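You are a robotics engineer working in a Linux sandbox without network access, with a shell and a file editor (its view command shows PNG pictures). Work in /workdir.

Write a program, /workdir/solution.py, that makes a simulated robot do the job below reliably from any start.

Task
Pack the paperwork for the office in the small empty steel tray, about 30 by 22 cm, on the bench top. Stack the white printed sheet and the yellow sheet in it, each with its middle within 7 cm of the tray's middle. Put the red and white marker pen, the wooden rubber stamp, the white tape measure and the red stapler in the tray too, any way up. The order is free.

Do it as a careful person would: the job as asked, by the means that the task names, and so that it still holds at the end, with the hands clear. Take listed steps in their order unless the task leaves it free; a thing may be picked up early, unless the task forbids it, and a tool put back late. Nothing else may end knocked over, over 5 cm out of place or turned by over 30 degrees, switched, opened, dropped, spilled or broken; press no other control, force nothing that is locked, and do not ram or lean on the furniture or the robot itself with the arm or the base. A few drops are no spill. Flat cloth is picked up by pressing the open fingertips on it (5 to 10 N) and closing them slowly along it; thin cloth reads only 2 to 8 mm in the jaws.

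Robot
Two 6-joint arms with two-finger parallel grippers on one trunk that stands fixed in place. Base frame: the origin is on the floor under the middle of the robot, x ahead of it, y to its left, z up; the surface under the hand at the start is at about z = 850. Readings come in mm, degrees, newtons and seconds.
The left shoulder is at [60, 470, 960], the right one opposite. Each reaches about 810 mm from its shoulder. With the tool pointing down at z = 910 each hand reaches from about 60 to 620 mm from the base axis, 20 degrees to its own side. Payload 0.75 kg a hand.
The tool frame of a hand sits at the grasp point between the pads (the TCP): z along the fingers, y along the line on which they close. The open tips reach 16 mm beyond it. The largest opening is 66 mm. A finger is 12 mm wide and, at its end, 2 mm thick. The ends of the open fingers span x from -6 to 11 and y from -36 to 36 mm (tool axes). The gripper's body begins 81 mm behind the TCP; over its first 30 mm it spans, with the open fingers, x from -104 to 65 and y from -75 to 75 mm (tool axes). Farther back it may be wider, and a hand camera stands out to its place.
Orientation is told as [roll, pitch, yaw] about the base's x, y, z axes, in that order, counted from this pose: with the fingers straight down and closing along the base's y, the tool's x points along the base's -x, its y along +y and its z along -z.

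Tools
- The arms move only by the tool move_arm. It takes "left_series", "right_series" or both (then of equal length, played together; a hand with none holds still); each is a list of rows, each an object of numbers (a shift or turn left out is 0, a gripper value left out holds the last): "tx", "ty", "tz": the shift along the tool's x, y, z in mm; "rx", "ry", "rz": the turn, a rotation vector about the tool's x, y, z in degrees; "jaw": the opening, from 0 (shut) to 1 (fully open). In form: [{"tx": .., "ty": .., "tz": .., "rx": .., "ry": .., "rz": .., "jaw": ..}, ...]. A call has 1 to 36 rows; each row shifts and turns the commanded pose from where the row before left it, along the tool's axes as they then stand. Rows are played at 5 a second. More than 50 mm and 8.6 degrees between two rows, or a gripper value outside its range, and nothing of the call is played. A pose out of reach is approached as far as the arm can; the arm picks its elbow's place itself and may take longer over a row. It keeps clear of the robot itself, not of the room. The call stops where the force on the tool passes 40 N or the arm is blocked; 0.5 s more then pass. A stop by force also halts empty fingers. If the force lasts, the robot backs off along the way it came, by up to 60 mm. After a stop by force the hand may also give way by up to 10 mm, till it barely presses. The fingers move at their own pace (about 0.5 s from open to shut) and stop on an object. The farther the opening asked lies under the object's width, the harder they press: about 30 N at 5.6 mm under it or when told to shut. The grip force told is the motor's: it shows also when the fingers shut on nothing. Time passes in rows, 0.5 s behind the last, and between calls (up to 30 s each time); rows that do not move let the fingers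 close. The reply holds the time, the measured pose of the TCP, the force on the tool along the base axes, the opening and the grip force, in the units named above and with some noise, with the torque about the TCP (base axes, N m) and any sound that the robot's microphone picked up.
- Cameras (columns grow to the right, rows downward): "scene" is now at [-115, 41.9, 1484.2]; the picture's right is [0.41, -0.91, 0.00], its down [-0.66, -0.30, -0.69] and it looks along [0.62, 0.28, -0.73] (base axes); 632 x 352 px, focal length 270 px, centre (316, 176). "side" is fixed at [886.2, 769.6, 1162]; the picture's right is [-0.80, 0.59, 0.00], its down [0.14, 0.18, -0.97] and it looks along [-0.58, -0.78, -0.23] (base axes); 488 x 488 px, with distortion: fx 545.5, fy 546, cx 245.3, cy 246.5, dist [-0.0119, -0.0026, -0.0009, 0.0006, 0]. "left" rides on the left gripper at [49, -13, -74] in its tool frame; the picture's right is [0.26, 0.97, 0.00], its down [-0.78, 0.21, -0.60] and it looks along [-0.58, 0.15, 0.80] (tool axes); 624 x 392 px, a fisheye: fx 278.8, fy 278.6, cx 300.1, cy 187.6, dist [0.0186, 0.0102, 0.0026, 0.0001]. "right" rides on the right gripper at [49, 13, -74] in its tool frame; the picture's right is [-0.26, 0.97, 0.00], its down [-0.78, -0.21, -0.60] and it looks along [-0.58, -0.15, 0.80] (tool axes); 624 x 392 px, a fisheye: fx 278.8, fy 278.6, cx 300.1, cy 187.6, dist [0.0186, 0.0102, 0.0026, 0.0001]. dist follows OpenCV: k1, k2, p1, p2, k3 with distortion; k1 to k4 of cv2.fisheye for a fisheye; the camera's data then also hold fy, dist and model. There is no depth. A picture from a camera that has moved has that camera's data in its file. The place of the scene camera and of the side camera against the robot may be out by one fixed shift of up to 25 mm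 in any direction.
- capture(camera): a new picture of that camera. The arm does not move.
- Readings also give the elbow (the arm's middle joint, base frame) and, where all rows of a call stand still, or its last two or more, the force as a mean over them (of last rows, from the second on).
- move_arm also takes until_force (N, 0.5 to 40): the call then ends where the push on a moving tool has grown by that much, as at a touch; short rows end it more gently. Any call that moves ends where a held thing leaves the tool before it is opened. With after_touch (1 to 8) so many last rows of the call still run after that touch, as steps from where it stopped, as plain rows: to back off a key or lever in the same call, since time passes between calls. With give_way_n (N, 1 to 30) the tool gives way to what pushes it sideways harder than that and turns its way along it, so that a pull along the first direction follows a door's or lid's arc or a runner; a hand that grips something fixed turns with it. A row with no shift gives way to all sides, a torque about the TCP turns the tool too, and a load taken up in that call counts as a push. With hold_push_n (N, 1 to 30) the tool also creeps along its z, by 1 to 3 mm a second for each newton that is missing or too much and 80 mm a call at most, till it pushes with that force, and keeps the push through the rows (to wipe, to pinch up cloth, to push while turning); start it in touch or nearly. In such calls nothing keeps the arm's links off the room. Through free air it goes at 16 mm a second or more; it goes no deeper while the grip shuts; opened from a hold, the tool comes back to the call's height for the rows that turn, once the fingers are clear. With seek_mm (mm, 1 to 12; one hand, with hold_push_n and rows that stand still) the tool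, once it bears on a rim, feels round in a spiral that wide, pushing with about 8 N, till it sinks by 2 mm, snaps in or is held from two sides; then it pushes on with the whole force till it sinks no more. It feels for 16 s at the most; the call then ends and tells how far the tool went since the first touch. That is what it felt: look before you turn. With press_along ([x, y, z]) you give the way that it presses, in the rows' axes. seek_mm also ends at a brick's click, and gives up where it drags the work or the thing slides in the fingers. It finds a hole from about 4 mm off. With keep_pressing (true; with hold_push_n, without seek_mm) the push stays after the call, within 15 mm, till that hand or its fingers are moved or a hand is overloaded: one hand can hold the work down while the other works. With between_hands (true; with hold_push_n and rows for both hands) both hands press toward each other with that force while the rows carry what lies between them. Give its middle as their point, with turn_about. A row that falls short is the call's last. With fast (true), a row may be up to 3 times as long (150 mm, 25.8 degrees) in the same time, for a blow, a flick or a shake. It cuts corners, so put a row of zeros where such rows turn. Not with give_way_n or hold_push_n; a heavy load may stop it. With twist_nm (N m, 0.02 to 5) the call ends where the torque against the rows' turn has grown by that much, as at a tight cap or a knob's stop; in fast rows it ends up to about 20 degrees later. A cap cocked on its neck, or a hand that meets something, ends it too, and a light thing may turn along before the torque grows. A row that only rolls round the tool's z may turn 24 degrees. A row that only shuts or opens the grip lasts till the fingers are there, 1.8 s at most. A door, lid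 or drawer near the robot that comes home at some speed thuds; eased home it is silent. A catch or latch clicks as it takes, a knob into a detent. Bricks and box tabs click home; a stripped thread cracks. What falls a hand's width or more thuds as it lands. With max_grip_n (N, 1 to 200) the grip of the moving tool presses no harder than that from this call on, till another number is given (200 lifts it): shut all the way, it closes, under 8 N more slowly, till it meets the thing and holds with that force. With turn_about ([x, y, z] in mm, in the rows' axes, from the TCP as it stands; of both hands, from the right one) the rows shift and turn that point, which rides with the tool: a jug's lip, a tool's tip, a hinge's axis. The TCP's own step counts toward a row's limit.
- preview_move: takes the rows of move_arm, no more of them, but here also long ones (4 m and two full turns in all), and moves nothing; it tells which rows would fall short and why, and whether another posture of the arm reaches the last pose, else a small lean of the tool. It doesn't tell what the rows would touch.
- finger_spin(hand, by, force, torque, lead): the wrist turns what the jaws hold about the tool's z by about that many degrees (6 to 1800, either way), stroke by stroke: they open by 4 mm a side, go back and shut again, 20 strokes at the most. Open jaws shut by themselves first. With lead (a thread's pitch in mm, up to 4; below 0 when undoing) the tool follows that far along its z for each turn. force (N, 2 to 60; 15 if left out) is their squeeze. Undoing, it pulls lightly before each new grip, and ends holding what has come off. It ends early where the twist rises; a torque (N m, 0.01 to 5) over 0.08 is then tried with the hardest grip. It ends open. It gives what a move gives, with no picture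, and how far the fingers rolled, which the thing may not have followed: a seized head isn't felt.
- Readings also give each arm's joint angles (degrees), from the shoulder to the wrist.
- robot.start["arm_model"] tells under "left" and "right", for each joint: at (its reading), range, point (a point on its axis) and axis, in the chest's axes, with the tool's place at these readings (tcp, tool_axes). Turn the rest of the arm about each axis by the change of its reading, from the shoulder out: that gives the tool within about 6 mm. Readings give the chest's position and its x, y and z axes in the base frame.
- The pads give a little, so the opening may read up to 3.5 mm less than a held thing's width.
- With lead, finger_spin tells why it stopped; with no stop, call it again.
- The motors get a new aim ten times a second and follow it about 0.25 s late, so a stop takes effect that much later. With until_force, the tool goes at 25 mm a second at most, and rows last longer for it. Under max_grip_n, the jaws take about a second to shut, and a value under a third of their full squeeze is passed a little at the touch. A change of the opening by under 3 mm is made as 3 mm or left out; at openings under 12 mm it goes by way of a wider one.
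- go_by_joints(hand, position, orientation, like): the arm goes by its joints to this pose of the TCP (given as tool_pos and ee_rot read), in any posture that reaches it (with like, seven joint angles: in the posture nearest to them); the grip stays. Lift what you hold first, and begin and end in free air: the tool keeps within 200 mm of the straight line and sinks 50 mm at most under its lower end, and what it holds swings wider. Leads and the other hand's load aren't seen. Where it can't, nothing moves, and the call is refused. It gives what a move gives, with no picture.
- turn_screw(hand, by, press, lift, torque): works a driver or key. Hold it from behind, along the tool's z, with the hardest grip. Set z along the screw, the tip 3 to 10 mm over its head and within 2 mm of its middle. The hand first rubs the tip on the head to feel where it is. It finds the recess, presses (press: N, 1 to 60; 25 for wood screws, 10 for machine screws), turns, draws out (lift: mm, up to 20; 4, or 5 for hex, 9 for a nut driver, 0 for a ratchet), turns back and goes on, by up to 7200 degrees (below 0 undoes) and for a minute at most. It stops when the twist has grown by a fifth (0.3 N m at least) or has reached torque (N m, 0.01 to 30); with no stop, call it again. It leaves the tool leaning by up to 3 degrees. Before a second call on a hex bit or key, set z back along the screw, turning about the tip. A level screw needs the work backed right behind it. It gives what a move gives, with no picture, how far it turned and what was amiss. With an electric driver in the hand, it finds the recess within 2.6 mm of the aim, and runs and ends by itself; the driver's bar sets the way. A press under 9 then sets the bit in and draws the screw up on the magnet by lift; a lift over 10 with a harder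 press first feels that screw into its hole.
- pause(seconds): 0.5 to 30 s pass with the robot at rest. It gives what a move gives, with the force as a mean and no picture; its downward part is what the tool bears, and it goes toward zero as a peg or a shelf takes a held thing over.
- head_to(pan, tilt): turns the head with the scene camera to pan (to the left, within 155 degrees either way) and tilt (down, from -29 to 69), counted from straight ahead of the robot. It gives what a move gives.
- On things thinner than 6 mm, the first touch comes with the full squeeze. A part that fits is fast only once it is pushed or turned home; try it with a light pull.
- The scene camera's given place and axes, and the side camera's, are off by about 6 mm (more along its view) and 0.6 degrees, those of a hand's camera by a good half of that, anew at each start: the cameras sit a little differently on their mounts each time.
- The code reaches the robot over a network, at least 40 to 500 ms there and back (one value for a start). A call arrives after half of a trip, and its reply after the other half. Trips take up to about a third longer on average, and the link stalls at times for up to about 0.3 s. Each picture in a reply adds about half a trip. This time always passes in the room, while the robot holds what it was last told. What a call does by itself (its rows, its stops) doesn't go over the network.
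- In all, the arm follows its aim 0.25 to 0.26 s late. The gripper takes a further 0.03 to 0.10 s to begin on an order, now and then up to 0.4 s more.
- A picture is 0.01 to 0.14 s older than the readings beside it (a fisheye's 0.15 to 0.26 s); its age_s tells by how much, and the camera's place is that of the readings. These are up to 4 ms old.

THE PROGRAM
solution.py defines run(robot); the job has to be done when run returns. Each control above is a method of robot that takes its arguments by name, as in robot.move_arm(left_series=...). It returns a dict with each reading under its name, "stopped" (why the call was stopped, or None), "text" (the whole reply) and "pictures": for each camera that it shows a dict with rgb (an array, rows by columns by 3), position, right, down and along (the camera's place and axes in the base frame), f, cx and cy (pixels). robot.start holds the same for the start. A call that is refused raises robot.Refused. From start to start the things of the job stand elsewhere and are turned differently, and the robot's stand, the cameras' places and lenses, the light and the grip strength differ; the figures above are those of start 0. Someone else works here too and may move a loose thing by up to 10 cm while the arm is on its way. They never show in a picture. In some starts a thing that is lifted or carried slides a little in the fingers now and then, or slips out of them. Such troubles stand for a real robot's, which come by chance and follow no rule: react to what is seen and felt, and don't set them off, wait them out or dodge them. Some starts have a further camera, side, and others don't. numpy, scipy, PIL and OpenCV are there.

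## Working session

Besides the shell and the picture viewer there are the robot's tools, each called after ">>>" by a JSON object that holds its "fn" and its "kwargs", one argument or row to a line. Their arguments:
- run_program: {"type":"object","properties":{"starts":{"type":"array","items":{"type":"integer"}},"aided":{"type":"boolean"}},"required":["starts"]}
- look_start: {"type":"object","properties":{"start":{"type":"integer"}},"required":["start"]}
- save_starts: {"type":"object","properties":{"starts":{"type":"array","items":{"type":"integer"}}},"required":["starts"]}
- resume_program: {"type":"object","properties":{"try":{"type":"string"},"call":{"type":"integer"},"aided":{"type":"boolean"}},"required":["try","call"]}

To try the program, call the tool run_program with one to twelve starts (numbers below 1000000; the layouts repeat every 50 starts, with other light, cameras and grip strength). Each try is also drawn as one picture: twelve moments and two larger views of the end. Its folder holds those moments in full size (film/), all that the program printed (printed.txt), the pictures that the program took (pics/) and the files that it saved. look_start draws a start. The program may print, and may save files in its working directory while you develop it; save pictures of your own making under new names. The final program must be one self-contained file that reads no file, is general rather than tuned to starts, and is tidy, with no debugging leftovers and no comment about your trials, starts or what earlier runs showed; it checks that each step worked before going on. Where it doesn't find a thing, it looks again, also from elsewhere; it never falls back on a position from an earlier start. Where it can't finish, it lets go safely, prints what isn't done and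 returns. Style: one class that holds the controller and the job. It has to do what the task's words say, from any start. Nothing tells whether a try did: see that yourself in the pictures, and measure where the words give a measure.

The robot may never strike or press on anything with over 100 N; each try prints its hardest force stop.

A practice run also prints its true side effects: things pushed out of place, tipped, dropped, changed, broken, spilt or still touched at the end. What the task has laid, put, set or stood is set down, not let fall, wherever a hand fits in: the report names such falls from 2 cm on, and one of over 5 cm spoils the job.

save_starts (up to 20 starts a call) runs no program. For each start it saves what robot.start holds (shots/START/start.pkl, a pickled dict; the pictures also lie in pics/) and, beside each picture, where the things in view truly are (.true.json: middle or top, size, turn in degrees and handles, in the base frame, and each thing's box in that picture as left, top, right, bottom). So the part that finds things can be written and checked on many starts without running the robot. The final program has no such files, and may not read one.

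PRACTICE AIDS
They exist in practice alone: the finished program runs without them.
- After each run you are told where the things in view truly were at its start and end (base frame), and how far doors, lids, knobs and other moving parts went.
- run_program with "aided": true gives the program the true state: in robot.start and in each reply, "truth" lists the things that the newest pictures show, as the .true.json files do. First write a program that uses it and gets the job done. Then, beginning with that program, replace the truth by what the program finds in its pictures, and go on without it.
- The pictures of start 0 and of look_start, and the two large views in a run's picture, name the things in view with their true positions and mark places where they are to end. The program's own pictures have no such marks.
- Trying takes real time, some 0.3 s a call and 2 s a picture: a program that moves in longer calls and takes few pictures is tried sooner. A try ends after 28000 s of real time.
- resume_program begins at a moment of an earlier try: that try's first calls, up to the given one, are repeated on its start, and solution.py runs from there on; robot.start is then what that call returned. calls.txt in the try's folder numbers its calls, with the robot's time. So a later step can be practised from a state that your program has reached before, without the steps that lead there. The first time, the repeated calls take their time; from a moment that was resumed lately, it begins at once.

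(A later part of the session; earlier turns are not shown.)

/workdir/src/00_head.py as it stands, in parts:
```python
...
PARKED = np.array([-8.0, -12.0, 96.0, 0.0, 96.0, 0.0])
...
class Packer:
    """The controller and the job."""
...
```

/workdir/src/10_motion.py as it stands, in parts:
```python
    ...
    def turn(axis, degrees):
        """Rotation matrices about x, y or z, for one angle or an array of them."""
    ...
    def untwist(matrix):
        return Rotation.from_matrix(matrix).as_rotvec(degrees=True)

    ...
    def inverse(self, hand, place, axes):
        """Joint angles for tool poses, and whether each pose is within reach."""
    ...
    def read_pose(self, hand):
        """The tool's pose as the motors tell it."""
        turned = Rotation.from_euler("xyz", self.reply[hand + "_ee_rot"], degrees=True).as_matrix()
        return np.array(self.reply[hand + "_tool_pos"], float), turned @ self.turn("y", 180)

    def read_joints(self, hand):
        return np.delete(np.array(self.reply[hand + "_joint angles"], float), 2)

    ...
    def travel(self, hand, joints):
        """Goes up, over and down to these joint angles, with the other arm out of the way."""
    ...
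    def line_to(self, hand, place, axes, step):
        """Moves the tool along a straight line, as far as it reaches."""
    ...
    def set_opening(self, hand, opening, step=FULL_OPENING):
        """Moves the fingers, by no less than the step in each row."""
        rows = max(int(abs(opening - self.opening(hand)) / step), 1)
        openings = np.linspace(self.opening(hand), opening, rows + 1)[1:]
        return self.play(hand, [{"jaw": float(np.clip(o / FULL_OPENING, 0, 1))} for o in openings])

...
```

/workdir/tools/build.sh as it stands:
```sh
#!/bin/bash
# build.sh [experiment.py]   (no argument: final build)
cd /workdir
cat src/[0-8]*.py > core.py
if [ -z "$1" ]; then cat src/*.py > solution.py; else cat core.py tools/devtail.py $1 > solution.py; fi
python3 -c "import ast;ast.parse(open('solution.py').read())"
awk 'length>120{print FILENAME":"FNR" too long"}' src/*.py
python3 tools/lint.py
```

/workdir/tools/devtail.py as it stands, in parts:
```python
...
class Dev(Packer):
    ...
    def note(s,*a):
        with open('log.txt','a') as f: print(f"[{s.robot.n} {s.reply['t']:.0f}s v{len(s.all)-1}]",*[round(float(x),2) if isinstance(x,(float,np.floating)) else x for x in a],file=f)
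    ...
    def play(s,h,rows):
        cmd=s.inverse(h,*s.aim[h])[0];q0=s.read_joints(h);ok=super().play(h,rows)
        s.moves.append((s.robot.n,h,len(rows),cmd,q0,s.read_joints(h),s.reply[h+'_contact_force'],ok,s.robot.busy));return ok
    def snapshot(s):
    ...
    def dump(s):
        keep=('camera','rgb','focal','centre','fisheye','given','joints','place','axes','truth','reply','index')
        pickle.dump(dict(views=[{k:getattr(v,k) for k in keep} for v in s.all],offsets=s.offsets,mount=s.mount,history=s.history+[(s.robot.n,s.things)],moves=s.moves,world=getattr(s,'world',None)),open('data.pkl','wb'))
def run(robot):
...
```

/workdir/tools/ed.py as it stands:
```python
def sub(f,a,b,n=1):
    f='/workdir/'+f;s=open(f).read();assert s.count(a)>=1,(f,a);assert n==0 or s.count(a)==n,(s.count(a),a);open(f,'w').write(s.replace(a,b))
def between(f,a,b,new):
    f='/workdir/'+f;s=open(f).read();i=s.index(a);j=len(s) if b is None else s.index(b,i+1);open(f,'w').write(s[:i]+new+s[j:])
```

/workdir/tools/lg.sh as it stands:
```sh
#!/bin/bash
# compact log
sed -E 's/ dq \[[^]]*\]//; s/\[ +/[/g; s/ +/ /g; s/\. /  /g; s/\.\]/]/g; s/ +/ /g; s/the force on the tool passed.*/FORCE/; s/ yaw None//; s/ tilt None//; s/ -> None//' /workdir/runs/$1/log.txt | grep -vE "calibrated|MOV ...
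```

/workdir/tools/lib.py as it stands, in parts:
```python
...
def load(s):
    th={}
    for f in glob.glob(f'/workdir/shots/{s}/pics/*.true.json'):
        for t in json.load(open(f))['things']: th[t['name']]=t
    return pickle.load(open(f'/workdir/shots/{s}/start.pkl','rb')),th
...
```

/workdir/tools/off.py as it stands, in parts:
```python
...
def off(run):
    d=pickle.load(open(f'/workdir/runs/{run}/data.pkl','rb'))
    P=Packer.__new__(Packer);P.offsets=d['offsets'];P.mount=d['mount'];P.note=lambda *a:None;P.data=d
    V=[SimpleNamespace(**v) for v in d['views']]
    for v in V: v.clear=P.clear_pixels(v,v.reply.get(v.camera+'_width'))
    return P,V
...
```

```bash
cd /workdir && tools/lg.sh 016_start24 160 | sed -n '26,$p'
```

```text
[102 232s v34] spot yellow sheet True [387 143] yaw 25 att 0 score 0.00 | truth d [-2 -8] z 869.0 open 0.89 top 894.0
[102 232s v34] PLAN tape measure left [0 0 0] 0.0 True [460 178] -24 2s
[104 240s v35] confirm tape measure True [538 356] yaw 237 att 0 score 0.78 | truth d [-4 3] z 883.0 yaw -124.0 tilt 1 shift [-1.5 0 ] [0 0]
[107 246s v35] down True left at [543.6 354.9 893.6] err [3.5 -3.1 -4.4] [0.3 0.3 -0.8] F [-0.3, -1.2, 5.6] w 66.0 0.0
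[110 248s v36] held True left at [543.4 354.8 891.7] err [3.4 -3.2 -6.3] [-0 0.4 -0.9] F [1.2, 0.4, 4.2] w 31.5 32.4
[111 251s v36] lifted True left at [534.4 363.9 952.9] err [0 0 0] [0 0 0] F [0.5, -0.8, -11.4] w 31.5 32.8
[115 259s v37] down True left at [465.7 177.6 897.1] err [3.6 -1.9 -3.9] [-0 0.5 -0 ] F [20.4, -13.6, -3.5] w 31.5 32.2
[119 264s v38] confirm tape measure True [466 178] yaw 210 att 0 score 0.74 | truth d [-0 3] z 888.0 yaw -150.0 tilt 1 shift [6 0] [6 0]
[119 264s v38] PLAN marker right [-20 0 0] 0.44 True [320 108] -314 2s
[122 273s v39] confirm marker True [511 -238] yaw 357 att 0 score 0.83 | truth d [1 4] z 859.0 yaw -1.0 tilt 0 shift [0 1.5] [0 0]
[125 279s v39] down True right at [511.6 -237.8 870.4] err [-0 0.7 -0.4] [0 0.1 -0.1] F [1.8, 1.7, 5.8] w 46.9 0.0
[128 282s v40] held True right at [512.5 -238 869.2] err [0.9 0.5 -1.6] [-0.3 -0.2 -0.2] F [1.9, 0.2, 4.3] w 15.6 32.9
[129 284s v40] lifted True right at [513.3 -239.4 934.5] err [0 0 0] [0 0 0] F [-0.1, 1.0, -8.8] w 15.6 32.9
[133 293s v41] down True right at [319.6 108.8 873.5] err [-1.1 0.7 -0.2] [0.2 0 0 ] F [7.1, 18.4, 9.3] w 15.6 32.6
[137 299s v42] confirm marker True [320 111] yaw 45 att 0 score 0.66 | truth d [2 8] z 866.0 yaw 47.0 tilt 3 shift [0 3] [0 2]
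[137 299s v42] PLAN stapler left [-35 0 0] 2.7 True [446 108] 45 2s
[142 316s v43] confirm stapler True [544 -54] yaw 135 att 0 score 0.78 | truth d [-2 4] z 866.0 yaw 135.0 tilt 0 shift [-1.5 1.5] [-8 6]
 >> call 143 MOVED stapler [546.0, -59.0, 866.0] -> [497.0, -64.0, 866.0] yaw 135.0 -> 144.0 tilt 0
 >> call 144 MOVED stapler [497.0, -64.0, 866.0] -> [503.0, -72.0, 866.0] yaw 144.0 -> 144.0 tilt 0
[145 322s v43] down False left at [529.1 -43 918.7] err [3.9 -6.8 25.3] [-2.5 -1.2 0.6] F [-21.9, 23.8, 17.9] w 62.8 0.3
[145 322s v43] held False left at [529.1 -43 918.7] err [3.9 -6.8 25.3] [-2.5 -1.2 0.6] F [-21.9, 23.8, 17.9] w 62.8 0.3
[157 350s v46] spot stapler True [502 -70] yaw 145 att 0 score 0.86 | truth d [-3 3] z 866.0 yaw 144.0 tilt 0
[157 350s v46] PLAN stapler left [-40 0 0] 1.78 True [432 108] 51 3s
[160 366s v47] confirm stapler True [500 -67] yaw 143 att 0 score 0.77 | truth d [-4 6] z 866.0 yaw 144.0 tilt 0 shift [-1.5 3 ] [-6 6]
[163 373s v47] down True left at [498.4 -56.2 889.4] err [3 7.1 -6.4] [-0.4 0.4 5.1] F [-15.8, 23.8, -0.4] w 62.6 0.1
[166 376s v48] held True left at [496.8 -58.4 889.9] err [1.3 4.9 -5.9] [-0.3 0.4 5.2] F [-3.8, 2.0, 3.5] w 32.4 32.0
[167 379s v48] lifted True left at [475.1 -36.2 942 ] err [0 0 0] [0 0 0] F [16.8, -24.2, -4.5] w 32.4 32.5
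[170 384s v49] down False left at [456.9 85.6 950.1] err [30.7 -21 29.3] [-0.2 -6 3.2] F [3.6, -7.6, 1.8] w 32.4 32.3
[170 384s v49] delivered False left at [456.9 85.6 950.1] err [30.7 -21 29.3] [-0.2 -6 3.2] F [3.6, -7.6, 1.8] w 32.4 32.3
[173 392s v49] down True left at [495 -55 895.2] err [-0.5 8.2 -0.6] [-0.6 -0 2.3] F [-4.2, 7.9, 0.9] w 32.4 32.6
[183 415s v52] spot stapler True [503 -64] yaw 142 att 0 score 0.85 | truth d [-4 3] z 866.0 yaw 141.0 tilt 0
[183 415s v52] PLAN stapler left [30 0 0] 1.83 True [446 108] 39 3s
[186 434s v53] confirm stapler True [503 -61] yaw 142 att 0 score 0.81 | truth d [-4 6] z 866.0 yaw 141.0 tilt 0 shift [0 3] [2 2]
[189 440s v53] down True left at [476.1 -32.7 890.8] err [-3.6 9.9 -0.1] [-0.4 -0 1.7] F [-15.2, 20.0, -0.9] w 62.8 0.0
[192 443s v54] held True left at [475.7 -33 889.7] err [-4 9.6 -1.3] [-0.4 0.2 2.2] F [-3.1, 2.5, 3.4] w 34.5 32.3
[193 446s v54] lifted True left at [453.1 -11 943 ] err [0 0 0] [0 0 0] F [16.0, -21.6, -3.8] w 34.5 32.3
[197 455s v55] down True left at [439.6 90.8 903.7] err [23 -17.4 9.7] [-1.2 -3.3 0.2] F [13.8, -17.3, 6.2] w 33.6 29.2
[201 462s v56] confirm stapler False [451 95] yaw 179 att 0 score 0.33 | truth d [-39 4] z 895.0 yaw 180.0 tilt 20 shift [4.5 -13.5] [34 -14]
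[207 475s v59] spot stapler True [482 83] yaw 346 att 0 score 0.53 | truth d [-8 -8] z 895.0 yaw 180.0 tilt 20
[207 475s v59] PLAN stapler left [-10 0 0] 4.73 True [432 108] -330 3s
[209 484s v60] confirm stapler True [482 86] yaw 349 att 0 score 0.54 | truth d [-8 -5] z 895.0 yaw 180.0 tilt 20 shift [0 3] [0 2]
[212 490s v60] down True left at [471.6 86.1 897.1] err [2.8 -2.5 -1.1] [-0.3 -0.4 -0.4] F [-16.3, 16.3, -0.4] w 65.5 0.1
 >> call 212 MOVED stapler [490.0, 91.0, 895.0] -> [491.0, 82.0, 895.0] yaw 180.0 -> 176.0 tilt 21
[215 493s v61] held True left at [473.3 84.4 898.6] err [4.5 -4.3 0.3] [-0.5 -0.7 -0.5] F [-18.7, 17.8, 0.2] w 29.2 32.4
 >> call 215 MOVED cube test sheet [370.0, 155.0, 859.0] -> [369.0, 162.0, 858.0]
 >> call 215 MOVED marker pen [316.0, 105.0, 866.0] -> [315.0, 112.0, 866.0] yaw 50.0 -> 53.0 tilt 6
[216 496s v61] lifted True left at [450.5 101.8 952 ] err [0 0 0] [0 0 0] F [18.8, -19.4, -1.2] w 29.2 33.1
[220 502s v62] down True left at [433.8 90.3 910.4] err [14.5 -14.4 9.1] [-0.5 -1 -0.1] F [10.0, -12.4, 0.5] w 29.2 32.6
[224 507s v63] confirm stapler False [443 93] yaw 18 att 0 score 0.58 | truth d [-2 -1] z 872.0 yaw -162.0 tilt 6 shift [10.5 -15 ] [28 -12]
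[230 521s v66] spot stapler True [444 92] yaw 198 att 0 score 0.77 | truth d [-1 -2] z 872.0 yaw -162.0 tilt 6
[230 521s v66] PLAN stamp right [-35 0 0] 1.36 True [292 163] 45 2s
[233 536s v67] confirm stamp True [299 -291] yaw 142 att 0 score 0.84 | truth d [1 1] z 889.0 yaw 136.0 tilt 0 shift [0 0] [0 0]
[236 541s v67] down True right at [298.3 -290.7 913.7] err [-0.1 0.8 -1.9] [0.3 0.3 -0 ] F [1.4, -1.2, 7.3] w 61.0 0.1
[239 544s v68] held True right at [298.3 -291.5 912.5] err [-0.1 0 -3 ] [0.2 0.2 -0.4] F [0.4, -1.6, 6.7] w 28.8 32.8
[240 547s v68] lifted True right at [299.7 -290.1 985.4] err [0 0 0] [0 0 0] F [3.7, -0.8, -10.4] w 28.8 32.8
[244 556s v69] down True right at [290 162.8 919.3] err [-1.7 0.1 0.8] [0.2 0 0 ] F [11.4, 30.6, 0.0] w 28.8 32.8
[248 562s v70] confirm stamp True [292 171] yaw 173 att 0 score 0.78 | truth d [-1 9] z 894.0 yaw 174.0 tilt 1 shift [0 7.5] [0 8]
```

```bash
cd /workdir && grep -E "^\[(145|163|166|167|170|173|189|193|197|212|216|220) " runs/016_start24/log.txt | grep dq | sed -E 's/ +/ /g' | cut -c1-220; grep calibrated runs/016_start24/log.txt | cut -c1-400; ls runs/*/data.pkl | wc -l; ls runs/*/data.pkl | tr '\n' ' '; sed -n 140,172p runs/016_start24/calls.txt | cut -c1-100; ls shots | wc -l; cat tools/mkres.py
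```

```text
[145 322s v43] down False left at [529.1 -43. 918.7] err [ 3.9 -6.8 25.3] [-2.5 -1.2 0.6] dq [ 0.07 -0.54 -2.79 0.32 0.74 0.83] F [-21.9, 23.8, 17.9] w 62.8 0.3
[145 322s v43] held False left at [529.1 -43. 918.7] err [ 3.9 -6.8 25.3] [-2.5 -1.2 0.6] dq [ 0.07 -0.54 -2.79 0.32 0.74 0.83] F [-21.9, 23.8, 17.9] w 62.8 0.3
[163 373s v47] down True left at [498.4 -56.2 889.4] err [ 3. 7.1 -6.4] [-0.4 0.4 5.1] dq [ 0.26 0.22 0.78 -4.12 0.59 7.77] F [-15.8, 23.8, -0.4] w 62.6 0.1
[166 376s v48] held True left at [496.8 -58.4 889.9] err [ 1.3 4.9 -5.9] [-0.3 0.4 5.2] dq [ 0.56 0.52 0.08 -4.32 1.19 8.07] F [-3.8, 2.0, 3.5] w 32.4 32.0
[167 379s v48] lifted True left at [475.1 -36.2 942. ] err [0. 0. 0.] [0. 0. 0.] dq [0. 0. 0. 0. 0. 0.] F [16.8, -24.2, -4.5] w 32.4 32.5
[170 384s v49] down False left at [456.9 85.6 950.1] err [ 30.7 -21. 29.3] [-0.2 -6. 3.2] dq [ -0.05 4.99 -11.81 -3.9 5.86 0.74] F [3.6, -7.6, 1.8] w 32.4 32.3
[170 384s v49] delivered False left at [456.9 85.6 950.1] err [ 30.7 -21. 29.3] [-0.2 -6. 3.2] dq [ -0.05 4.99 -11.81 -3.9 5.86 0.74] F [3.6, -7.6, 1.8] w 32.4 32.3
[173 392s v49] down True left at [495. -55. 895.2] err [-0.5 8.2 -0.6] [-0.6 -0. 2.3] dq [-0.04 -1.78 3.68 -2.42 -1.61 4.27] F [-4.2, 7.9, 0.9] w 32.4 32.6
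[189 440s v53] down True left at [476.1 -32.7 890.8] err [-3.6 9.9 -0.1] [-0.4 -0. 1.7] dq [-0.09 -2.93 5.66 -1.13 -2.72 2.6 ] F [-15.2, 20.0, -0.9] w 62.8 0.0
[193 446s v54] lifted True left at [453.1 -11. 943. ] err [0. 0. 0.] [0. 0. 0.] dq [0. 0. 0. 0. 0. 0.] F [16.0, -21.6, -3.8] w 34.5 32.3
[197 455s v55] down True left at [439.6 90.8 903.7] err [ 23. -17.4 9.7] [-1.2 -3.3 0.2] dq [-0.32 2.95 -5.77 -2.48 0.35 0.92] F [13.8, -17.3, 6.2] w 33.6 29.2
[212 490s v60] down True left at [471.6 86.1 897.1] err [ 2.8 -2.5 -1.1] [-0.3 -0.4 -0.4] dq [-0.01 0.55 -0.72 -0.03 -0.32 -0.35] F [-16.3, 16.3, -0.4] w 65.5 0.1
[216 496s v61] lifted True left at [450.5 101.8 952. ] err [0. 0. 0.] [0. 0. 0.] dq [0. 0. 0. 0. 0. 0.] F [18.8, -19.4, -1.2] w 29.2 33.1
[220 502s v62] down True left at [433.8 90.3 910.4] err [ 14.5 -14.4 9.1] [-0.5 -1. -0.1] dq [ 0. 3.07 -7.03 -0.28 2.93 -0.47] F [10.0, -12.4, 0.5] w 29.2 32.6
[63 101s v28] calibrated {'left': array([-0.03,  0.2 , -0.3 , -0.61,  1.26, -0.11, -1.52,  4.04, -7.25, -0.04, -0.2 , -0.13]), 'right': array([ 0.71,  0.12, -0.14, -1.16, -0.34, -2.32,  4.15,  0.28, -7.17,  0.08,  0.05, -0.08]), 'scene': array([ 0.  ,  0.  ,  0.  ,  0.  ,  0.  ,  0.  , -4.17,  4.83,  5.64, -0.2 , -0.36, -0.96])}
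27
runs/003_start11/data.pkl runs/003_start5/data.pkl runs/003_start7/data.pkl runs/004_start7/data.pkl runs/005_start1/data.pkl runs/005_start2/data.pkl runs/006_start0/data.pkl runs/006_start10/data.pkl runs/006_start11/data.pkl runs/006_start12/data.pkl runs/006_start13/data.pkl runs/006_start3/data.pkl runs/006_start4/data.pkl runs/006_start5/data.pkl runs/006_start6/data.pkl runs/006_start7/data.pkl runs/006_start8/data.pkl runs/006_start9/data.pkl runs/009_start5/data.pkl runs/011_start9/data.pkl runs/013_start6/data.pkl runs/014_start11/data.pkl runs/014_start12/data.pkl runs/014_start16/data.pkl runs/014_start17/data.pkl runs/014_start18/data.pkl runs/014_start19/data.pkl 140 310.9 s move_arm
141 315.6 s move_arm
142 315.9 s capture
143 317.0 s move_arm
144 319.4 s move_arm
145 322.0 s move_arm
146 324.3 s move_arm
147 327.1 s move_arm
148 328.0 s move_arm
149 330.4 s move_arm
150 332.5 s move_arm
151 336.9 s move_arm
152 340.6 s move_arm
153 340.9 s capture
154 345.4 s move_arm
155 345.6 s capture
156 350.1 s move_arm
157 350.4 s capture
158 361.4 s move_arm
159 366.4 s move_arm
160 366.6 s capture
161 367.8 s move_arm
162 370.6 s move_arm
163 372.8 s move_arm
164 374.8 s move_arm
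165 376.2 s move_arm
166 376.5 s capture
167 378.8 s move_arm
168 382.1 s move_arm
169 382.3 s capture
170 384.5 s move_arm
171 387.9 s move_arm
172 390.0 s move_arm
20
"""mkres.py RUN -> tools/res.py: literal with the world of that run, for resume_program"""
import sys,pickle,zlib,base64
d=pickle.load(open(f'/workdir/runs/{sys.argv[1]}/data.pkl','rb'))
w=dict(d['world'],mount=d['mount'])
if len(sys.argv)>2: w['things']=[t for n,t in d['history'] if n<=int(sys.argv[2])][-1]
open('/workdir/tools/res.py','w').write(f'''
import zlib,base64
RES=pickle.loads(zlib.decompress(base64.b64decode({base64.b64encode(zlib.compress(pickle.dumps(w)))!r})))
def run(robot):
    robot.start.setdefault('pictures',{{}})
    for h in HANDS: robot.start['pictures'].setdefault(h,dict(position=np.zeros(3),right=[1,0,0],down=[0,1,0],along=[0,0,1]))
    d=Dev(robot);vars(d).update(RES);d.snapshot()
    for h in HANDS: d.goal[h]=d.joints(h)
    try: experiment(d)
    finally: d.dump()
''')
```

View /workdir/runs/016_start24/film.png

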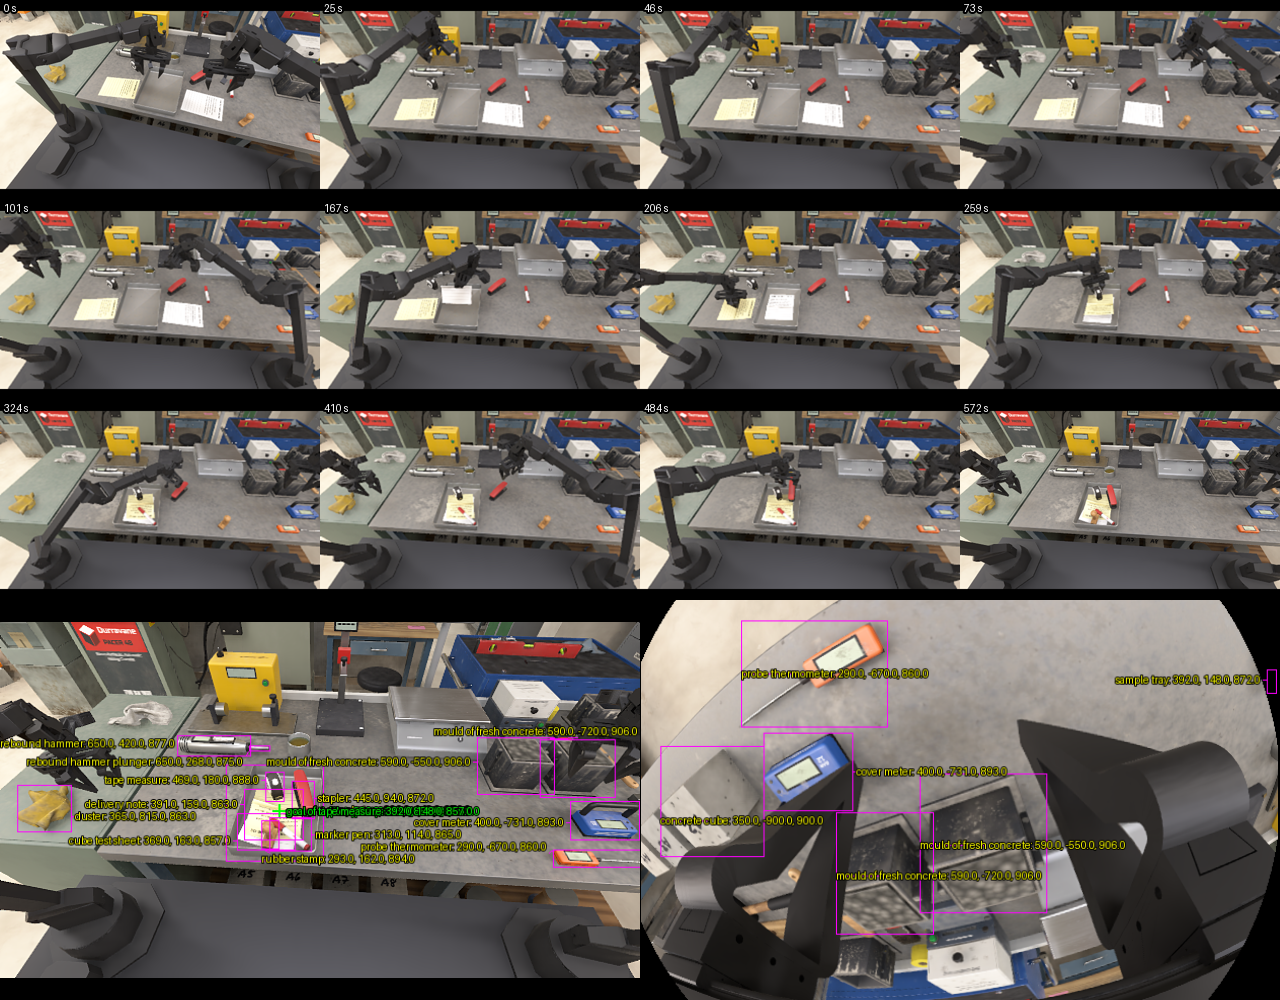

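```bash
cd /workdir; cat tools/off.py | head -60
```

```text
"""offline: a Packer fed with saved views"""
import sys,pickle,os,importlib,time
sys.path.insert(0,'/workdir');sys.path.insert(0,'/workdir/tools')
os.system('cd /workdir; cat src/[0-8]*.py > core.tmp$$; mv core.tmp$$ core.py')
from lib import *
import core
from core import *
def off(run):
    d=pickle.load(open(f'/workdir/runs/{run}/data.pkl','rb'))
    P=Packer.__new__(Packer);P.offsets=d['offsets'];P.mount=d['mount'];P.note=lambda *a:None;P.data=d
    V=[SimpleNamespace(**v) for v in d['views']]
    for v in V: v.clear=P.clear_pixels(v,v.reply.get(v.camera+'_width'))
    return P,V
SETS=['006_start0','005_start1','005_start2']+[f'006_start{i}' for i in range(3,14)]
def virt(P,v,c,half=60,n=300,up=(0,0,1)):
    """pinhole crop aimed at c; returns image and projector"""
    c=np.array(c,float);z=c-v.place;D=np.linalg.norm(z);z/=D
    up=np.array(up,float)
    if abs(z@up)>0.98: up=np.array([1,0,0.])
    x=np.cross(z,up);x/=np.linalg.norm(x);y=np.cross(z,x)
    g=(np.arange(n)+.5-n/2)*2*half/n
    pts=c+g[None,:,None]*x+g[:,None,None]*y
    im=cv2.remap(v.rgb,P.project(v,pts),None,cv2.INTER_CUBIC)
    def pr(p):
        q=np.asarray(p,float)-v.place;s=D/(q@z)
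        return np.stack([q@x*s,q@y*s],-1)*n/2/half+n/2-.5
    return im,pr
def poly(im,uv,col=(0,255,0),hull=True):
    p=np.round(np.asarray(uv)*16).astype(np.int32)
    cv2.polylines(im,[cv2.convexHull(p) if hull else p],True,col,1,cv2.LINE_AA,4)
def plane(P,v,o,a,b,ra,rb,s=3,step=10):
    A=np.arange(ra[0],ra[1],1/s);B=np.arange(rb[1],rb[0],-1/s)
    pts=np.asarray(o,float)+A[None,:,None]*np.asarray(a,float)+B[:,None,None]*np.asarray(b,float)
    im=cv2.remap(v.rgb,P.project(v,pts),None,cv2.INTER_CUBIC);im=(255*(im/255.)**0.65).astype(np.uint8);g=im.copy()
    for t in range(ra[0],ra[1],step):
        x=int((t-ra[0])*s);cv2.line(g,(x,0),(x,9999),(0,255,255) if t else (255,255,0),1)
    for t in range(rb[0],rb[1],step):
        y=int((rb[1]-t)*s);cv2.line(g,(0,y),(9999,y),(0,255,255) if t else (255,255,0),1)
    im=cv2.addWeighted(im,.7,g,.3,0)
    for t in range(ra[0],ra[1],2*step): cv2.putText(im,str(t),(int((t-ra[0])*s)-8,10),0,.38,(0,0,255),1)
    for t in range(rb[0],rb[1],2*step): cv2.putText(im,str(t),(0,int((rb[1]-t)*s)+3),0,.38,(0,0,255),1)
    return im
NM={'tray':'sample tray','sheet':'cube test sheet','stapler':'stapler','tape measure':'tape measure','stamp':'rubber stamp','marker':'marker pen'}
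def show(P,v,t,n=260):
    im,pr=virt(P,v,np.r_[t.spot,850+t.level/2],t.radius*1.25+15,n)
    for c,p in P.shape(t.kind): poly(im,pr(t.place+p@t.axes.T))
    cv2.putText(im,f'{v.index} {t.score:.2f}',(3,14),0,0.5,(0,255,255),1)
    return im
def mapim(P,sc=.7):
    c=cv2.applyColorMap(np.uint8(P.ground*255/160),cv2.COLORMAP_TURBO)[:,:,::-1].copy();c[0]=c[:,0]=255
    for t in P.things.values(): poly(c,((P.surface(t)[:,:2]-MAP_ORIGIN)/CELL)[:,::-1],(255,255,255))
    return cv2.resize(c[::-1,::-1],None,fx=sc,fy=sc,interpolation=cv2.INTER_AREA)
def world(s):
    P=Packer.__new__(Packer);P.things,P.front,P.ground,P.offsets=pickle.load(open(f'/tmp/w_{s}.pkl','rb'));P.note=lambda *a:None;P.ground[P.tray_margin(P.grid(850))>-20]=0;return P
def runworld(r):
    P,V=off(r);w=P.data['world'];P.things,P.front,P.ground=dict(w['things']),w['front'],w['ground'];return P,V
import re,glob
def legs(r,P):
    """transfers of a run: name, things before, view indices"""
    out=[]
```

```bash
cd /workdir && python3 - <<'EOF'
import sys;sys.path.insert(0,'tools')
from ed import *
sub('tools/devtail.py',"""        pickle.dump(dict(views=[{k:getattr(v,k) for k in keep} for v in s.all],offsets""","""        for i in range(0,len(s.all),40): pickle.dump([{k:getattr(v,k) for k in keep} for v in s.all[i:i+40]],open(f'views{i//40}.pkl','wb'))
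        pickle.dump(dict(offsets""")
sub('tools/off.py',"""    P=Packer.__new__(Packer);P.offsets=d['offsets'];P.mount""","""    if 'views' not in d:
        import glob
        d['views']=sum([pickle.load(open(f,'rb')) for f in sorted(glob.glob(f'/workdir/runs/{run}/views*.pkl'))],[])
    P=Packer.__new__(Packer);P.offsets=d['offsets'];P.mount""")
sub('tools/devtail.py',"s.reply[h+'_contact_force'],ok,s.robot.busy));return ok","s.reply[h+'_contact_force'],ok,s.robot.busy,s.aim[h],s.read_pose(h),s.reply['text']));return ok")
EOF
cat > /tmp/x1.py <<'EOF'
def experiment(d):
    h='right'
    def rep(tag,text=False):
        p,R=d.read_pose(h);a,A=d.aim[h]
        d.note(tag,'read-aim',(p-a).round(1),d.untwist(R@A.T).round(1),'F',d.reply[h+'_contact_force'],'q',d.read_joints(h))
        if text: d.note(d.reply['text'].split('left_')[0][:500].replace('\n',' | '))
    d.travel('left',PARKED)
    down=d.turn('z',40)@d.turn('y',180);p0=np.array([420.,-200,1000])
    d.travel(h,d.inverse(h,p0,down)[0]);d.set_opening(h,0);rep('start')
    low=np.array([420.,-200,850+16])
    for depth in (12,25,40):
        d.line_to(h,low+(0,0,25),down,14);d.line_to(h,low-(0,0,depth),down,7);rep(f'pressed {depth}',True)
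        d.line_to(h,p0,down,14);rep('back up')
    # beyond reach
    ax=d.turn('z',20)@d.turn('y',140)
    q=np.array([20,50,30,0,60,0.]);d.travel(h,q);rep('stretched')
    keep=d.aim[h]
    def rel(shift,n=3):
        R=d.aim[h][1];v=R.T@np.array(shift)/n
        d.play(h,[dict(tx=v[0],ty=v[1],tz=v[2])]*n);
        if not d.reply['stopped']: d.aim[h]=(d.aim[h][0]+shift,R)
    rel(np.array([40,15,10.]));rep('beyond',True);rel(np.array([-40,-15,-10.]));rep('back',True)
    d.travel(h,d.inverse(h,p0,down)[0]);rep('home')
    for k in range(2):
        a,A=d.aim[h]
        d.reply=d.robot.go_by_joints(hand=h,position=a.tolist(),orientation=Rotation.from_matrix(A@d.turn('y',180).T).as_euler('xyz',degrees=True).tolist(),like=list(d.reply[h+'_joint angles']))
        rep('go_by_joints',True)
        d.line_to(h,p0+(0,0,-60),down,14);rep('lower');d.line_to(h,p0,down,14);rep('up')
EOF
tools/build.sh /tmp/x1.py
```

```text
(no output)
```

>>> {"fn": "run_program", "kwargs": {
  "starts": [0],
  "aided": true
}}

```text
start 0: the program ran to its end; ended at 50 s after 24 calls; force stops 2, the hardest at 58 N; side effects: none; picture: runs/017_start0/film.png
truly, at the start (base frame, mm): cube test sheet middle [360.0, -40.0, 850.0], its own corners [[443.0, 58.0, 850.0], [295.0, 71.0, 850.0], [277.0, -138.0, 850.0], [425.0, -151.0, 850.0]], 100% lying open; sample tray middle [390.0, 200.0, 872.0], turned 0.0 degrees; delivery note middle [360.0, 440.0, 850.0], its own corners [[421.0, 553.0, 850.0], [274.0, 535.0, 850.0], [299.0, 327.0, 850.0], [446.0, 345.0, 850.0]], 100% lying open; marker pen middle [537.0, -186.0, 859.0], turned -43.0 degrees; rubber stamp middle [254.0, -65.0, 889.0], turned -82.0 degrees; stapler middle [551.0, -12.0, 866.0], turned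 137.0 degrees; tape measure middle [591.0, 243.0, 883.0], turned -91.0 degrees; stapler arm middle [550.0, -11.0, 891.0], turned to -0.0 degrees (shut 0.0, open 9.0); rebound hammer plunger middle [650.0, 318.0, 875.0], slid to -0.0 (shut 0.0, open 60.0); rebound hammer middle [650.0, 470.0, 877.0], turned -90.0 degrees; mould oil pot middle [680.0, 180.0, 872.0], turned -90.0 degrees; ultrasonic pulse tester sliding probe middle [820.0, 295.0, 914.0], slid to 0.0 (shut 0.0, open 46.0)
truly, at the end (base frame, mm): cube test sheet middle [360.0, -40.0, 850.0], its own corners [[443.0, 58.0, 850.0], [295.0, 71.0, 850.0], [277.0, -138.0, 850.0], [425.0, -151.0, 850.0]], 100% lying open; sample tray middle [390.0, 200.0, 872.0], turned 0.0 degrees; delivery note middle [360.0, 440.0, 850.0], its own corners [[421.0, 553.0, 850.0], [274.0, 535.0, 850.0], [299.0, 327.0, 850.0], [446.0, 345.0, 850.0]], 100% lying open; marker pen middle [537.0, -186.0, 859.0], turned -43.0 degrees; rubber stamp middle [254.0, -65.0, 889.0], turned -82.0 degrees; stapler middle [551.0, -12.0, 866.0], turned 137.0 degrees; tape measure middle [591.0, 243.0, 883.0], turned -91.0 degrees; stapler arm middle [550.0, -11.0, 891.0], turned to -0.0 degrees (shut 0.0, open 9.0); bench scale tare button middle [694.0, -360.0, 914.0], slid to -0.0 (shut 0.0, open 2.0); mould of fresh concrete middle [590.0, -500.0, 906.0], turned -90.0 degrees; rebound hammer middle [650.0, 470.0, 877.0], turned -90.0 degrees; probe thermometer middle [290.0, -620.0, 860.0], turned -90.0 degrees; rebound hammer plunger middle [650.0, 318.0, 875.0], slid to -0.0 (shut 0.0, open 60.0); duster middle [365.0, 865.0, 863.0], its own corners [[426.0, 937.0, 852.0], [437.0, 862.0, 856.0], [282.0, 823.0, 851.0], [316.0, 918.0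, 851.0]], 36% lying open; bench scale middle [838.0, -300.0, 1060.0], turned -90.0 degrees
truly, parts that move: stapler arm turns from 0 (shut) to 9 (open) degrees: -0 at the start, -0 to -0 on the way, -0 at the end; rebound hammer plunger slides from 0 (shut) to 60 (open) mm: -0 at the start, -0 to -0 on the way, -0 at the end; ultrasonic pulse tester sliding probe slides from 0 (shut) to 46 (open) mm: 0 at the start, 0 to 0 on the way, 0 at the end; cube height gauge jaw slides from 0 (shut) to 80 (open) mm: 0.3 at the start, 0.3 to 0.3 on the way, 0.3 at the end; bench scale tare button slides from 0 (shut) to 2 (open) mm: -0 at the start, -0 to -0 on the way, -0 at the end
```

```bash
cd /workdir && sed -E 's/ +/ /g' runs/017_start0/log.txt | cut -c1-480
```

```text
[3 6s v-1] start read-aim [-0.8 2.1 5.4] [ 1. -0.4 -0. ] F [4.2, 2.7, 7.0] q [36.8 18.6 77.2 0.5 84.3 -3.6]
[5 10s v-1] pressed 12 read-aim [ 1.4 3.4 22.5] [ 1.4 -1.1 -0.1] F [-4.9, -3.5, 26.2] q [36.8 25.1 92.7 0.5 61.6 -3.6]
[5 10s v-1] t: 10.2 | 
[6 13s v-1] back up read-aim [ -0.7 -0.3 -13.9] [-0.6 1.8 -0.1] F [-1.3, 0.1, -7.5] q [36.5 18.9 76.5 0.6 85.3 -3.7]
 !! call 8 move_arm {'stopped': 'stopped in row 10 (right hand): the force on the tool passed its limit at 49 N (the readings are from after the stop); the commanded pose is now the measured one'}
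[8 18s v-1] pressed 25 read-aim [0. 0. 0.] [0. 0. 0.] F [-11.0, -8.7, -1.7] q [36.5 24.8 93.1 0.2 61.1 -3.7]
[8 18s v-1] t: 18.4 | 
[9 21s v-1] back up read-aim [ 0.4 2.3 -13.8] [-0.7 1.5 0.2] F [-2.3, -1.6, -9.0] q [37. 19.3 75.9 0.3 85.4 -3.1]
 !! call 11 move_arm {'stopped': 'stopped in row 9 (right hand): the force on the tool passed its limit at 58 N (the readings are from after the stop); the commanded pose is now the measured one'}
[11 26s v-1] pressed 40 read-aim [0. 0. 0.] [0. 0. 0.] F [-4.0, -3.0, 1.7] q [37.1 25.2 92.5 0.2 61.6 -3. ]
[11 26s v-1] t: 26.3 | 
[12 29s v-1] back up read-aim [ -0.7 2. -14.3] [-0.6 1.4 -0.1] F [-2.9, -0.9, -8.5] q [36.9 19. 76.4 0.2 85.1 -3.1]
[13 32s v-1] stretched read-aim [-1.3 1.7 2.1] [0.4 0.2 0.1] F [-30.7, -11.2, -7.2] q [20. 50.6 29.3 0.2 59.8 0.4]
[14 33s v-1] beyond read-aim [-35.2 -11.5 -9.3] [ 0.3 0.5 -0. ] F [-15.9, -6.3, -1.4] q [19.9 57.4 16.3 0.3 66.4 0.4]
[14 33s v-1] t: 32.8 | 
[15 34s v-1] back read-aim [-32.3 -10.3 -25.2] [-0.1 1.6 -0. ] F [28.2, 11.2, 2.6] q [19.9 39.5 54.4 0.4 47.4 0.2]
[15 34s v-1] t: 34.0 | 
[18 41s v-1] home read-aim [-32. -11.3 -1. ] [ 0.5 -1. -0.1] F [-0.3, -1.5, 2.4] q [38.4 12.2 87.8 -0.2 80.9 -1.8]
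[19 42s v-1] go_by_joints read-aim [-3. -0.9 -7. ] [-0.5 0.4 -0.1] F [-15.0, -10.7, -6.5] q [37.2 19.3 78.6 -0.2 84.9 -3.2]
[19 42s v-1] t: 41.7 | 
[20 44s v-1] lower read-aim [-0.4 0. -1.3] [-0.4 0.3 -0.1] F [4.3, 2.8, 7.1] q [37. 21.7 85.4 -0.2 74.4 -3.3]
[21 46s v-1] up read-aim [ -1. -0.2 -22.8] [-1.7 2.3 -0.1] F [-1.6, -2.0, -8.1] q [37. 19.8 76.8 -0.1 85.2 -3.4]
[22 46s v-1] go_by_joints read-aim [ -0.8 -0. -21.6] [-1.7 2.3 -0.1] F [-3.2, -1.3, -9.0] q [37. 19.8 76.6 -0.1 85.4 -3.4]
[22 46s v-1] t: 46.4 | 
[23 48s v-1] lower read-aim [-0.1 0.4 -0.4] [-0.2 0.4 -0. ] F [3.5, 1.5, 6.2] q [37. 21.7 85.3 0. 74.5 -3.4]
[24 50s v-1] up read-aim [ -1. -0.3 -21.4] [-1.6 2.2 -0. ] F [-2.5, -2.5, -9.3] q [37. 19.7 76.8 0. 85.2 -3.4]
```

```bash
cd /workdir && tools/lg.sh 016_start25 170 | sed -n '/PLAN stapler/,/PLAN stamp/p' | head -24; python3 - <<'EOF'
import pickle,glob,json
s=pickle.load(open(sorted(glob.glob('shots/*/start.pkl'))[0],'rb'))
for h in ('left','right'): print([ (j['range']) for j in s['arm_model'][h]['joints']] if 'joints' in s['arm_model'][h] else s['arm_model'][h].keys())
import itertools
seen=set()
for f in glob.glob('shots/*/pics/*.true.json'):
    t=json.load(open(f));t=t['things'] if isinstance(t,dict) else t
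    for x in t:
        if x['name'] in('tape measure','stapler','rubber stamp','marker pen') and x['name'] not in seen: seen.add(x['name']);print(x)
EOF
grep -h "off centre" runs/01[3-6]*/log.txt
```

```text
[141 293s v42] PLAN stapler right [-25 0 0] 0.69 True [408 36] 54 2s
[143 299s v43] confirm stapler True [598 -142] yaw 51 att 0 score 0.79 | truth d [5 1] z 866.0 yaw 51.0 tilt 0 shift [0 0] [0 0]
[146 305s v43] down True right at [601.8 -137.1 900.7] err [0.5 0.9 4.7] [0.5 -0.3 0.2] F [-7.3, -4.0, 1.9] w 62.7 0.1
[149 307s v44] off centre 30 False
[149 307s v44] held False right at [602.1 -138.5 899.1] err [0.9 -0.5 3.1] [0.6 -0.1 0.2] F [5.4, 2.6, 6.3] w 35.0 30.0
[158 326s v47] spot stapler True [596 -144] yaw 51 att 0 score 0.83 | truth d [3 -1] z 866.0 yaw 51.0 tilt 0
[158 326s v47] PLAN stapler right [25 0 0] 0.69 True [408 36] 54 2s
[160 334s v48] confirm stapler True [599 -142] yaw 51 att 0 score 0.83 | truth d [6 0] z 866.0 yaw 51.0 tilt 0 shift [3 1.5] [2 0]
 >> call 160 MOVED stapler [593.0, -143.0, 866.0] -> [533.0, -164.0, 866.0] yaw 51.0 -> 54.0 tilt 0
[163 340s v48] down False right at [602.4 -141 908.4] err [3 1 14.5] [1.2 -1.1 -0.2] F [7.5, 3.0, 14.2] w 63.0 0.1
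[163 340s v48] held False right at [602.4 -141 908.4] err [3 1 14.5] [1.2 -1.1 -0.2] F [7.5, 3.0, 14.2] w 63.0 0.1
[172 356s v51] spot stapler True [537 -164] yaw 55 att 0 score 0.81 | truth d [4 0] z 866.0 yaw 54.0 tilt 0
[172 356s v51] PLAN stapler right [-25 0 0] 0.69 True [408 36] 50 2s
[174 365s v52] confirm stapler True [537 -166] yaw 55 att 0 score 0.82 | truth d [4 -2] z 866.0 yaw 54.0 tilt 0 shift [0 -1.5] [0 -2]
[177 371s v52] down True right at [538.6 -161.7 896.4] err [-1.4 -0.4 0.4] [-0.1 0.2 0.4] F [3.4, 0.8, 5.4] w 63.0 0.1
[180 374s v53] held True right at [538.8 -161.8 894.3] err [-1.2 -0.5 -1.6] [0 -0.1 0.2] F [-3.4, -1.7, 2.3] w 33.3 29.8
[181 377s v53] lifted True right at [539.3 -160.5 970.4] err [0 0 0] [0 0 0] F [-1.4, -1.5, -11.4] w 33.3 29.7
[185 385s v54] down True right at [404.9 43.3 900.7] err [-1.8 2.4 1.7] [0.6 0.3 -0 ] F [16.4, 19.7, 5.2] w 33.3 29.6
[189 390s v55] confirm stapler True [402 40] yaw 105 att 0 score 0.76 | truth d [3 -0] z 872.0 yaw 104.0 tilt 5 shift [-6 4.5] [-6 6]
[189 390s v55] PLAN stamp right [-25 0 0] 0.69 True [478 8] 38 2s
dict_keys(['at', 'range', 'point', 'axis', 'slides', 'tcp', 'tool_axes'])
dict_keys(['at', 'range', 'point', 'axis', 'slides', 'tcp', 'tool_axes'])
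{'name': 'marker pen', 'centre': [507.0, -277.0, 859.0], 'size': [135.0, 20.0, 18.0], 'yaw': -117.0, 'tilt': 0, 'foot_top_z': [850.0, 868.0], 'box': [199, 216, 222, 227]}
{'name': 'rubber stamp', 'centre': [263.0, -362.0, 889.0], 'size': [62.0, 32.0, 78.0], 'yaw': -67.0, 'tilt': 0, 'foot_top_z': [850.0, 928.0], 'handles': [[263.0, -362.0, 911.0]], 'box': [298, 194, 318, 229]}
{'name': 'stapler', 'centre': [523.0, -141.0, 866.0], 'size': [150.0, 38.0, 32.0], 'yaw': -10.0, 'tilt': 0, 'foot_top_z': [850.0, 882.0], 'box': [149, 236, 215, 255]}
{'name': 'tape measure', 'centre': [490.0, 330.0, 883.0], 'size': [72.0, 32.0, 67.0], 'yaw': 55.0, 'tilt': 1, 'foot_top_z': [850.0, 917.0], 'box': [101, 315, 153, 370]}
[153 320s v45] off centre 60 False
[172 356s v50] off centre 20 True
[152 322s v49] off centre 20 True
[149 307s v44] off centre 30 False
```

```bash
cd /workdir && for s in 21 22; do sed -n '/PLAN tape/,/PLAN marker/p' runs/016_start$s/log.txt | sed -E 's/ +/ /g' | cut -c1-200; grep -m1 "spot tape" runs/016_start$s/log.txt;  done; grep -h -B3 -A3 "MOVED tape" runs/01[0-5]*/log.txt | grep -E "MOVED tape|PLAN tape|down" | sed -E 's/ +/ /g' | cut -c1-170 | head -30; python3 - <<'EOF'
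import pickle,glob,json
s=pickle.load(open(sorted(glob.glob('shots/*/start.pkl'))[0],'rb'))
for h in ('left','right'): print(s['arm_model'][h]['range'])
EOF
```

```text
[104 233s v34] PLAN tape measure left [-20 16 0] 7.95 True [514. 220.] 364 2s
[106 238s v35] confirm tape measure True [640. 186.] yaw 85 att 0 score 0.69 | truth d [ 3. -0.] z 883.0 yaw 84.0 tilt 1 shift [ 0. -1.5] [ 0. -2.]
[109 244s v35] down True left at [639.7 185.3 909.3] err [ 1.5 -0.7 0. ] [-0. -0.5 0. ] dq [ 0.06 0.09 -0.1 -0.14 -0.44 -0.04] F [-30.0, 12.2, -1.8] w 65.8 0.1
 >> call 109 MOVED tape measure [637.0, 187.0, 883.0] -> [646.0, 185.0, 886.0] yaw 84.0 -> 83.0 tilt 9
[112 248s v36] held True left at [640.6 181.7 910.3] err [ 2.4 -4.3 0.9] [-0.8 -0.9 -0.1] dq [ 0.16 0.09 -0. 0.56 -1.24 -0.34] F [-10.8, 4.6, 1.1] w 33.2 28.2
[113 250s v36] lifted True left at [615.4 191.8 960.8] err [0. 0. 0.] [0. 0. 0.] dq [0. 0. 0. 0. 0. 0.] F [16.3, -5.6, -4.9] w 33.0 27.5
[115 253s v37] check tray False [444. 193.] yaw 359 att 0 score 0.12 | truth d [1. 1.] z 872.0 yaw -1.0 tilt 0 shift [0. 0.] [-68. -64.]
 >> call 117 MOVED delivery note [433.0, 196.0, 867.0] -> [438.0, 196.0, 872.0] yaw None -> None tilt None
[118 258s v38] down True left at [514.4 217.2 915.2] err [ 1.9 -2.4 2.9] [-0.5 -0.4 -0.3] dq [ 0.05 0.04 -0.47 0.46 -0.07 -0.47] F [2.1, -1.9, 5.7] w 33.0 26.3
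 >> call 118 MOVED cube test sheet [471.0, 192.0, 857.0] -> [464.0, 191.0, 857.0] yaw None -> None tilt None
 >> call 118 MOVED delivery note [438.0, 196.0, 872.0] -> [430.0, 193.0, 872.0] yaw None -> None tilt None
[122 263s v39] confirm tape measure True [519. 219.] yaw 86 att 0 score 0.64 | truth d [ 3. -2.] z 888.0 yaw 89.0 tilt 1 shift [ 4.5 -1.5] [ 6. -2.]
[122 263s v39] PLAN marker right [40 0 0] 1.78 True [346. 166.] 291 2s
[63 101s v28] spot tape measure True [640. 188.] yaw 85 att 0 score 0.62 | truth d [3. 1.] z 883.0 yaw 84.0 tilt 1
[104 240s v34] PLAN tape measure left [ 35 -16 20] 9.58 True [495. 181.] 3 2s
[106 250s v35] confirm tape measure True [710. 261.] yaw 90 att 0 score 0.64 | truth d [ 3. -5.] z 883.0 yaw 90.0 tilt 1 shift [0. 0.] [0. 0.]
[109 255s v35] down True left at [709.5 266. 910.2] err [2.1 0.6 3.7] [-0.1 -0.4 -0.3] dq [-0.17 0.43 -1.4 0.14 0.74 -0.24] F [-33.0, 6.3, -2.1] w 65.7 0.1
 >> call 109 MOVED tape measure [707.0, 266.0, 883.0] -> [715.0, 266.0, 885.0] yaw 90.0 -> 106.0 tilt 6
[112 259s v36] held True left at [711.7 265.2 910.8] err [ 4.4 -0.2 4.2] [-0.7 -0.8 0.2] dq [-0.17 0.53 -1.4 0.54 -0.06 -0.04] F [20.1, -3.9, 7.6] w 34.5 24.2
[113 261s v36] lifted True left at [689.2 260.7 955.5] err [0. 0. 0.] [0. 0. 0.] dq [0. 0. 0. 0. 0. 0.] F [-3.2, 2.1, -12.9] w 33.3 21.4
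 >> call 116 MOVED delivery note [443.0, 140.0, 871.0] -> [451.0, 144.0, 879.0] yaw None -> None tilt None
[117 269s v37] down True left at [492.9 183.9 913.9] err [ 0.8 -1.6 4.3] [-0.7 -0.3 0.2] dq [ 0.03 -0.32 -0.17 0.67 -0.04 -0.19] F [2.4, -2.2, 7.8] w 33.3 20.8
 >> call 117 MOVED delivery note [451.0, 144.0, 879.0] -> [443.0, 142.0, 877.0] yaw None -> None tilt None
[121 274s v38] confirm tape measure True [498. 181.] yaw 102 att 0 score 0.65 | truth d [ 2. -4.] z 888.0 yaw 108.0 tilt 1 shift [3. 0.] [0. 0.]
[121 274s v38] PLAN marker right [-30 0 0] 1.0 True [386. 106.] 53 2s
[63 105s v28] spot tape measure True [710. 261.] yaw 90 att 0 score 0.61 | truth d [ 3. -5.] z 883.0 yaw 90.0 tilt 1
[[-175.0, 175.0], [-104.0, 70.0], [0.0, 0.0], [2.0, 178.0], [-175.0, 175.0], [-105.0, 126.0], [-175.0, 175.0]]
[[-175.0, 175.0], [-104.0, 70.0], [0.0, 0.0], [2.0, 178.0], [-175.0, 175.0], [-105.0, 126.0], [-175.0, 175.0]]
```

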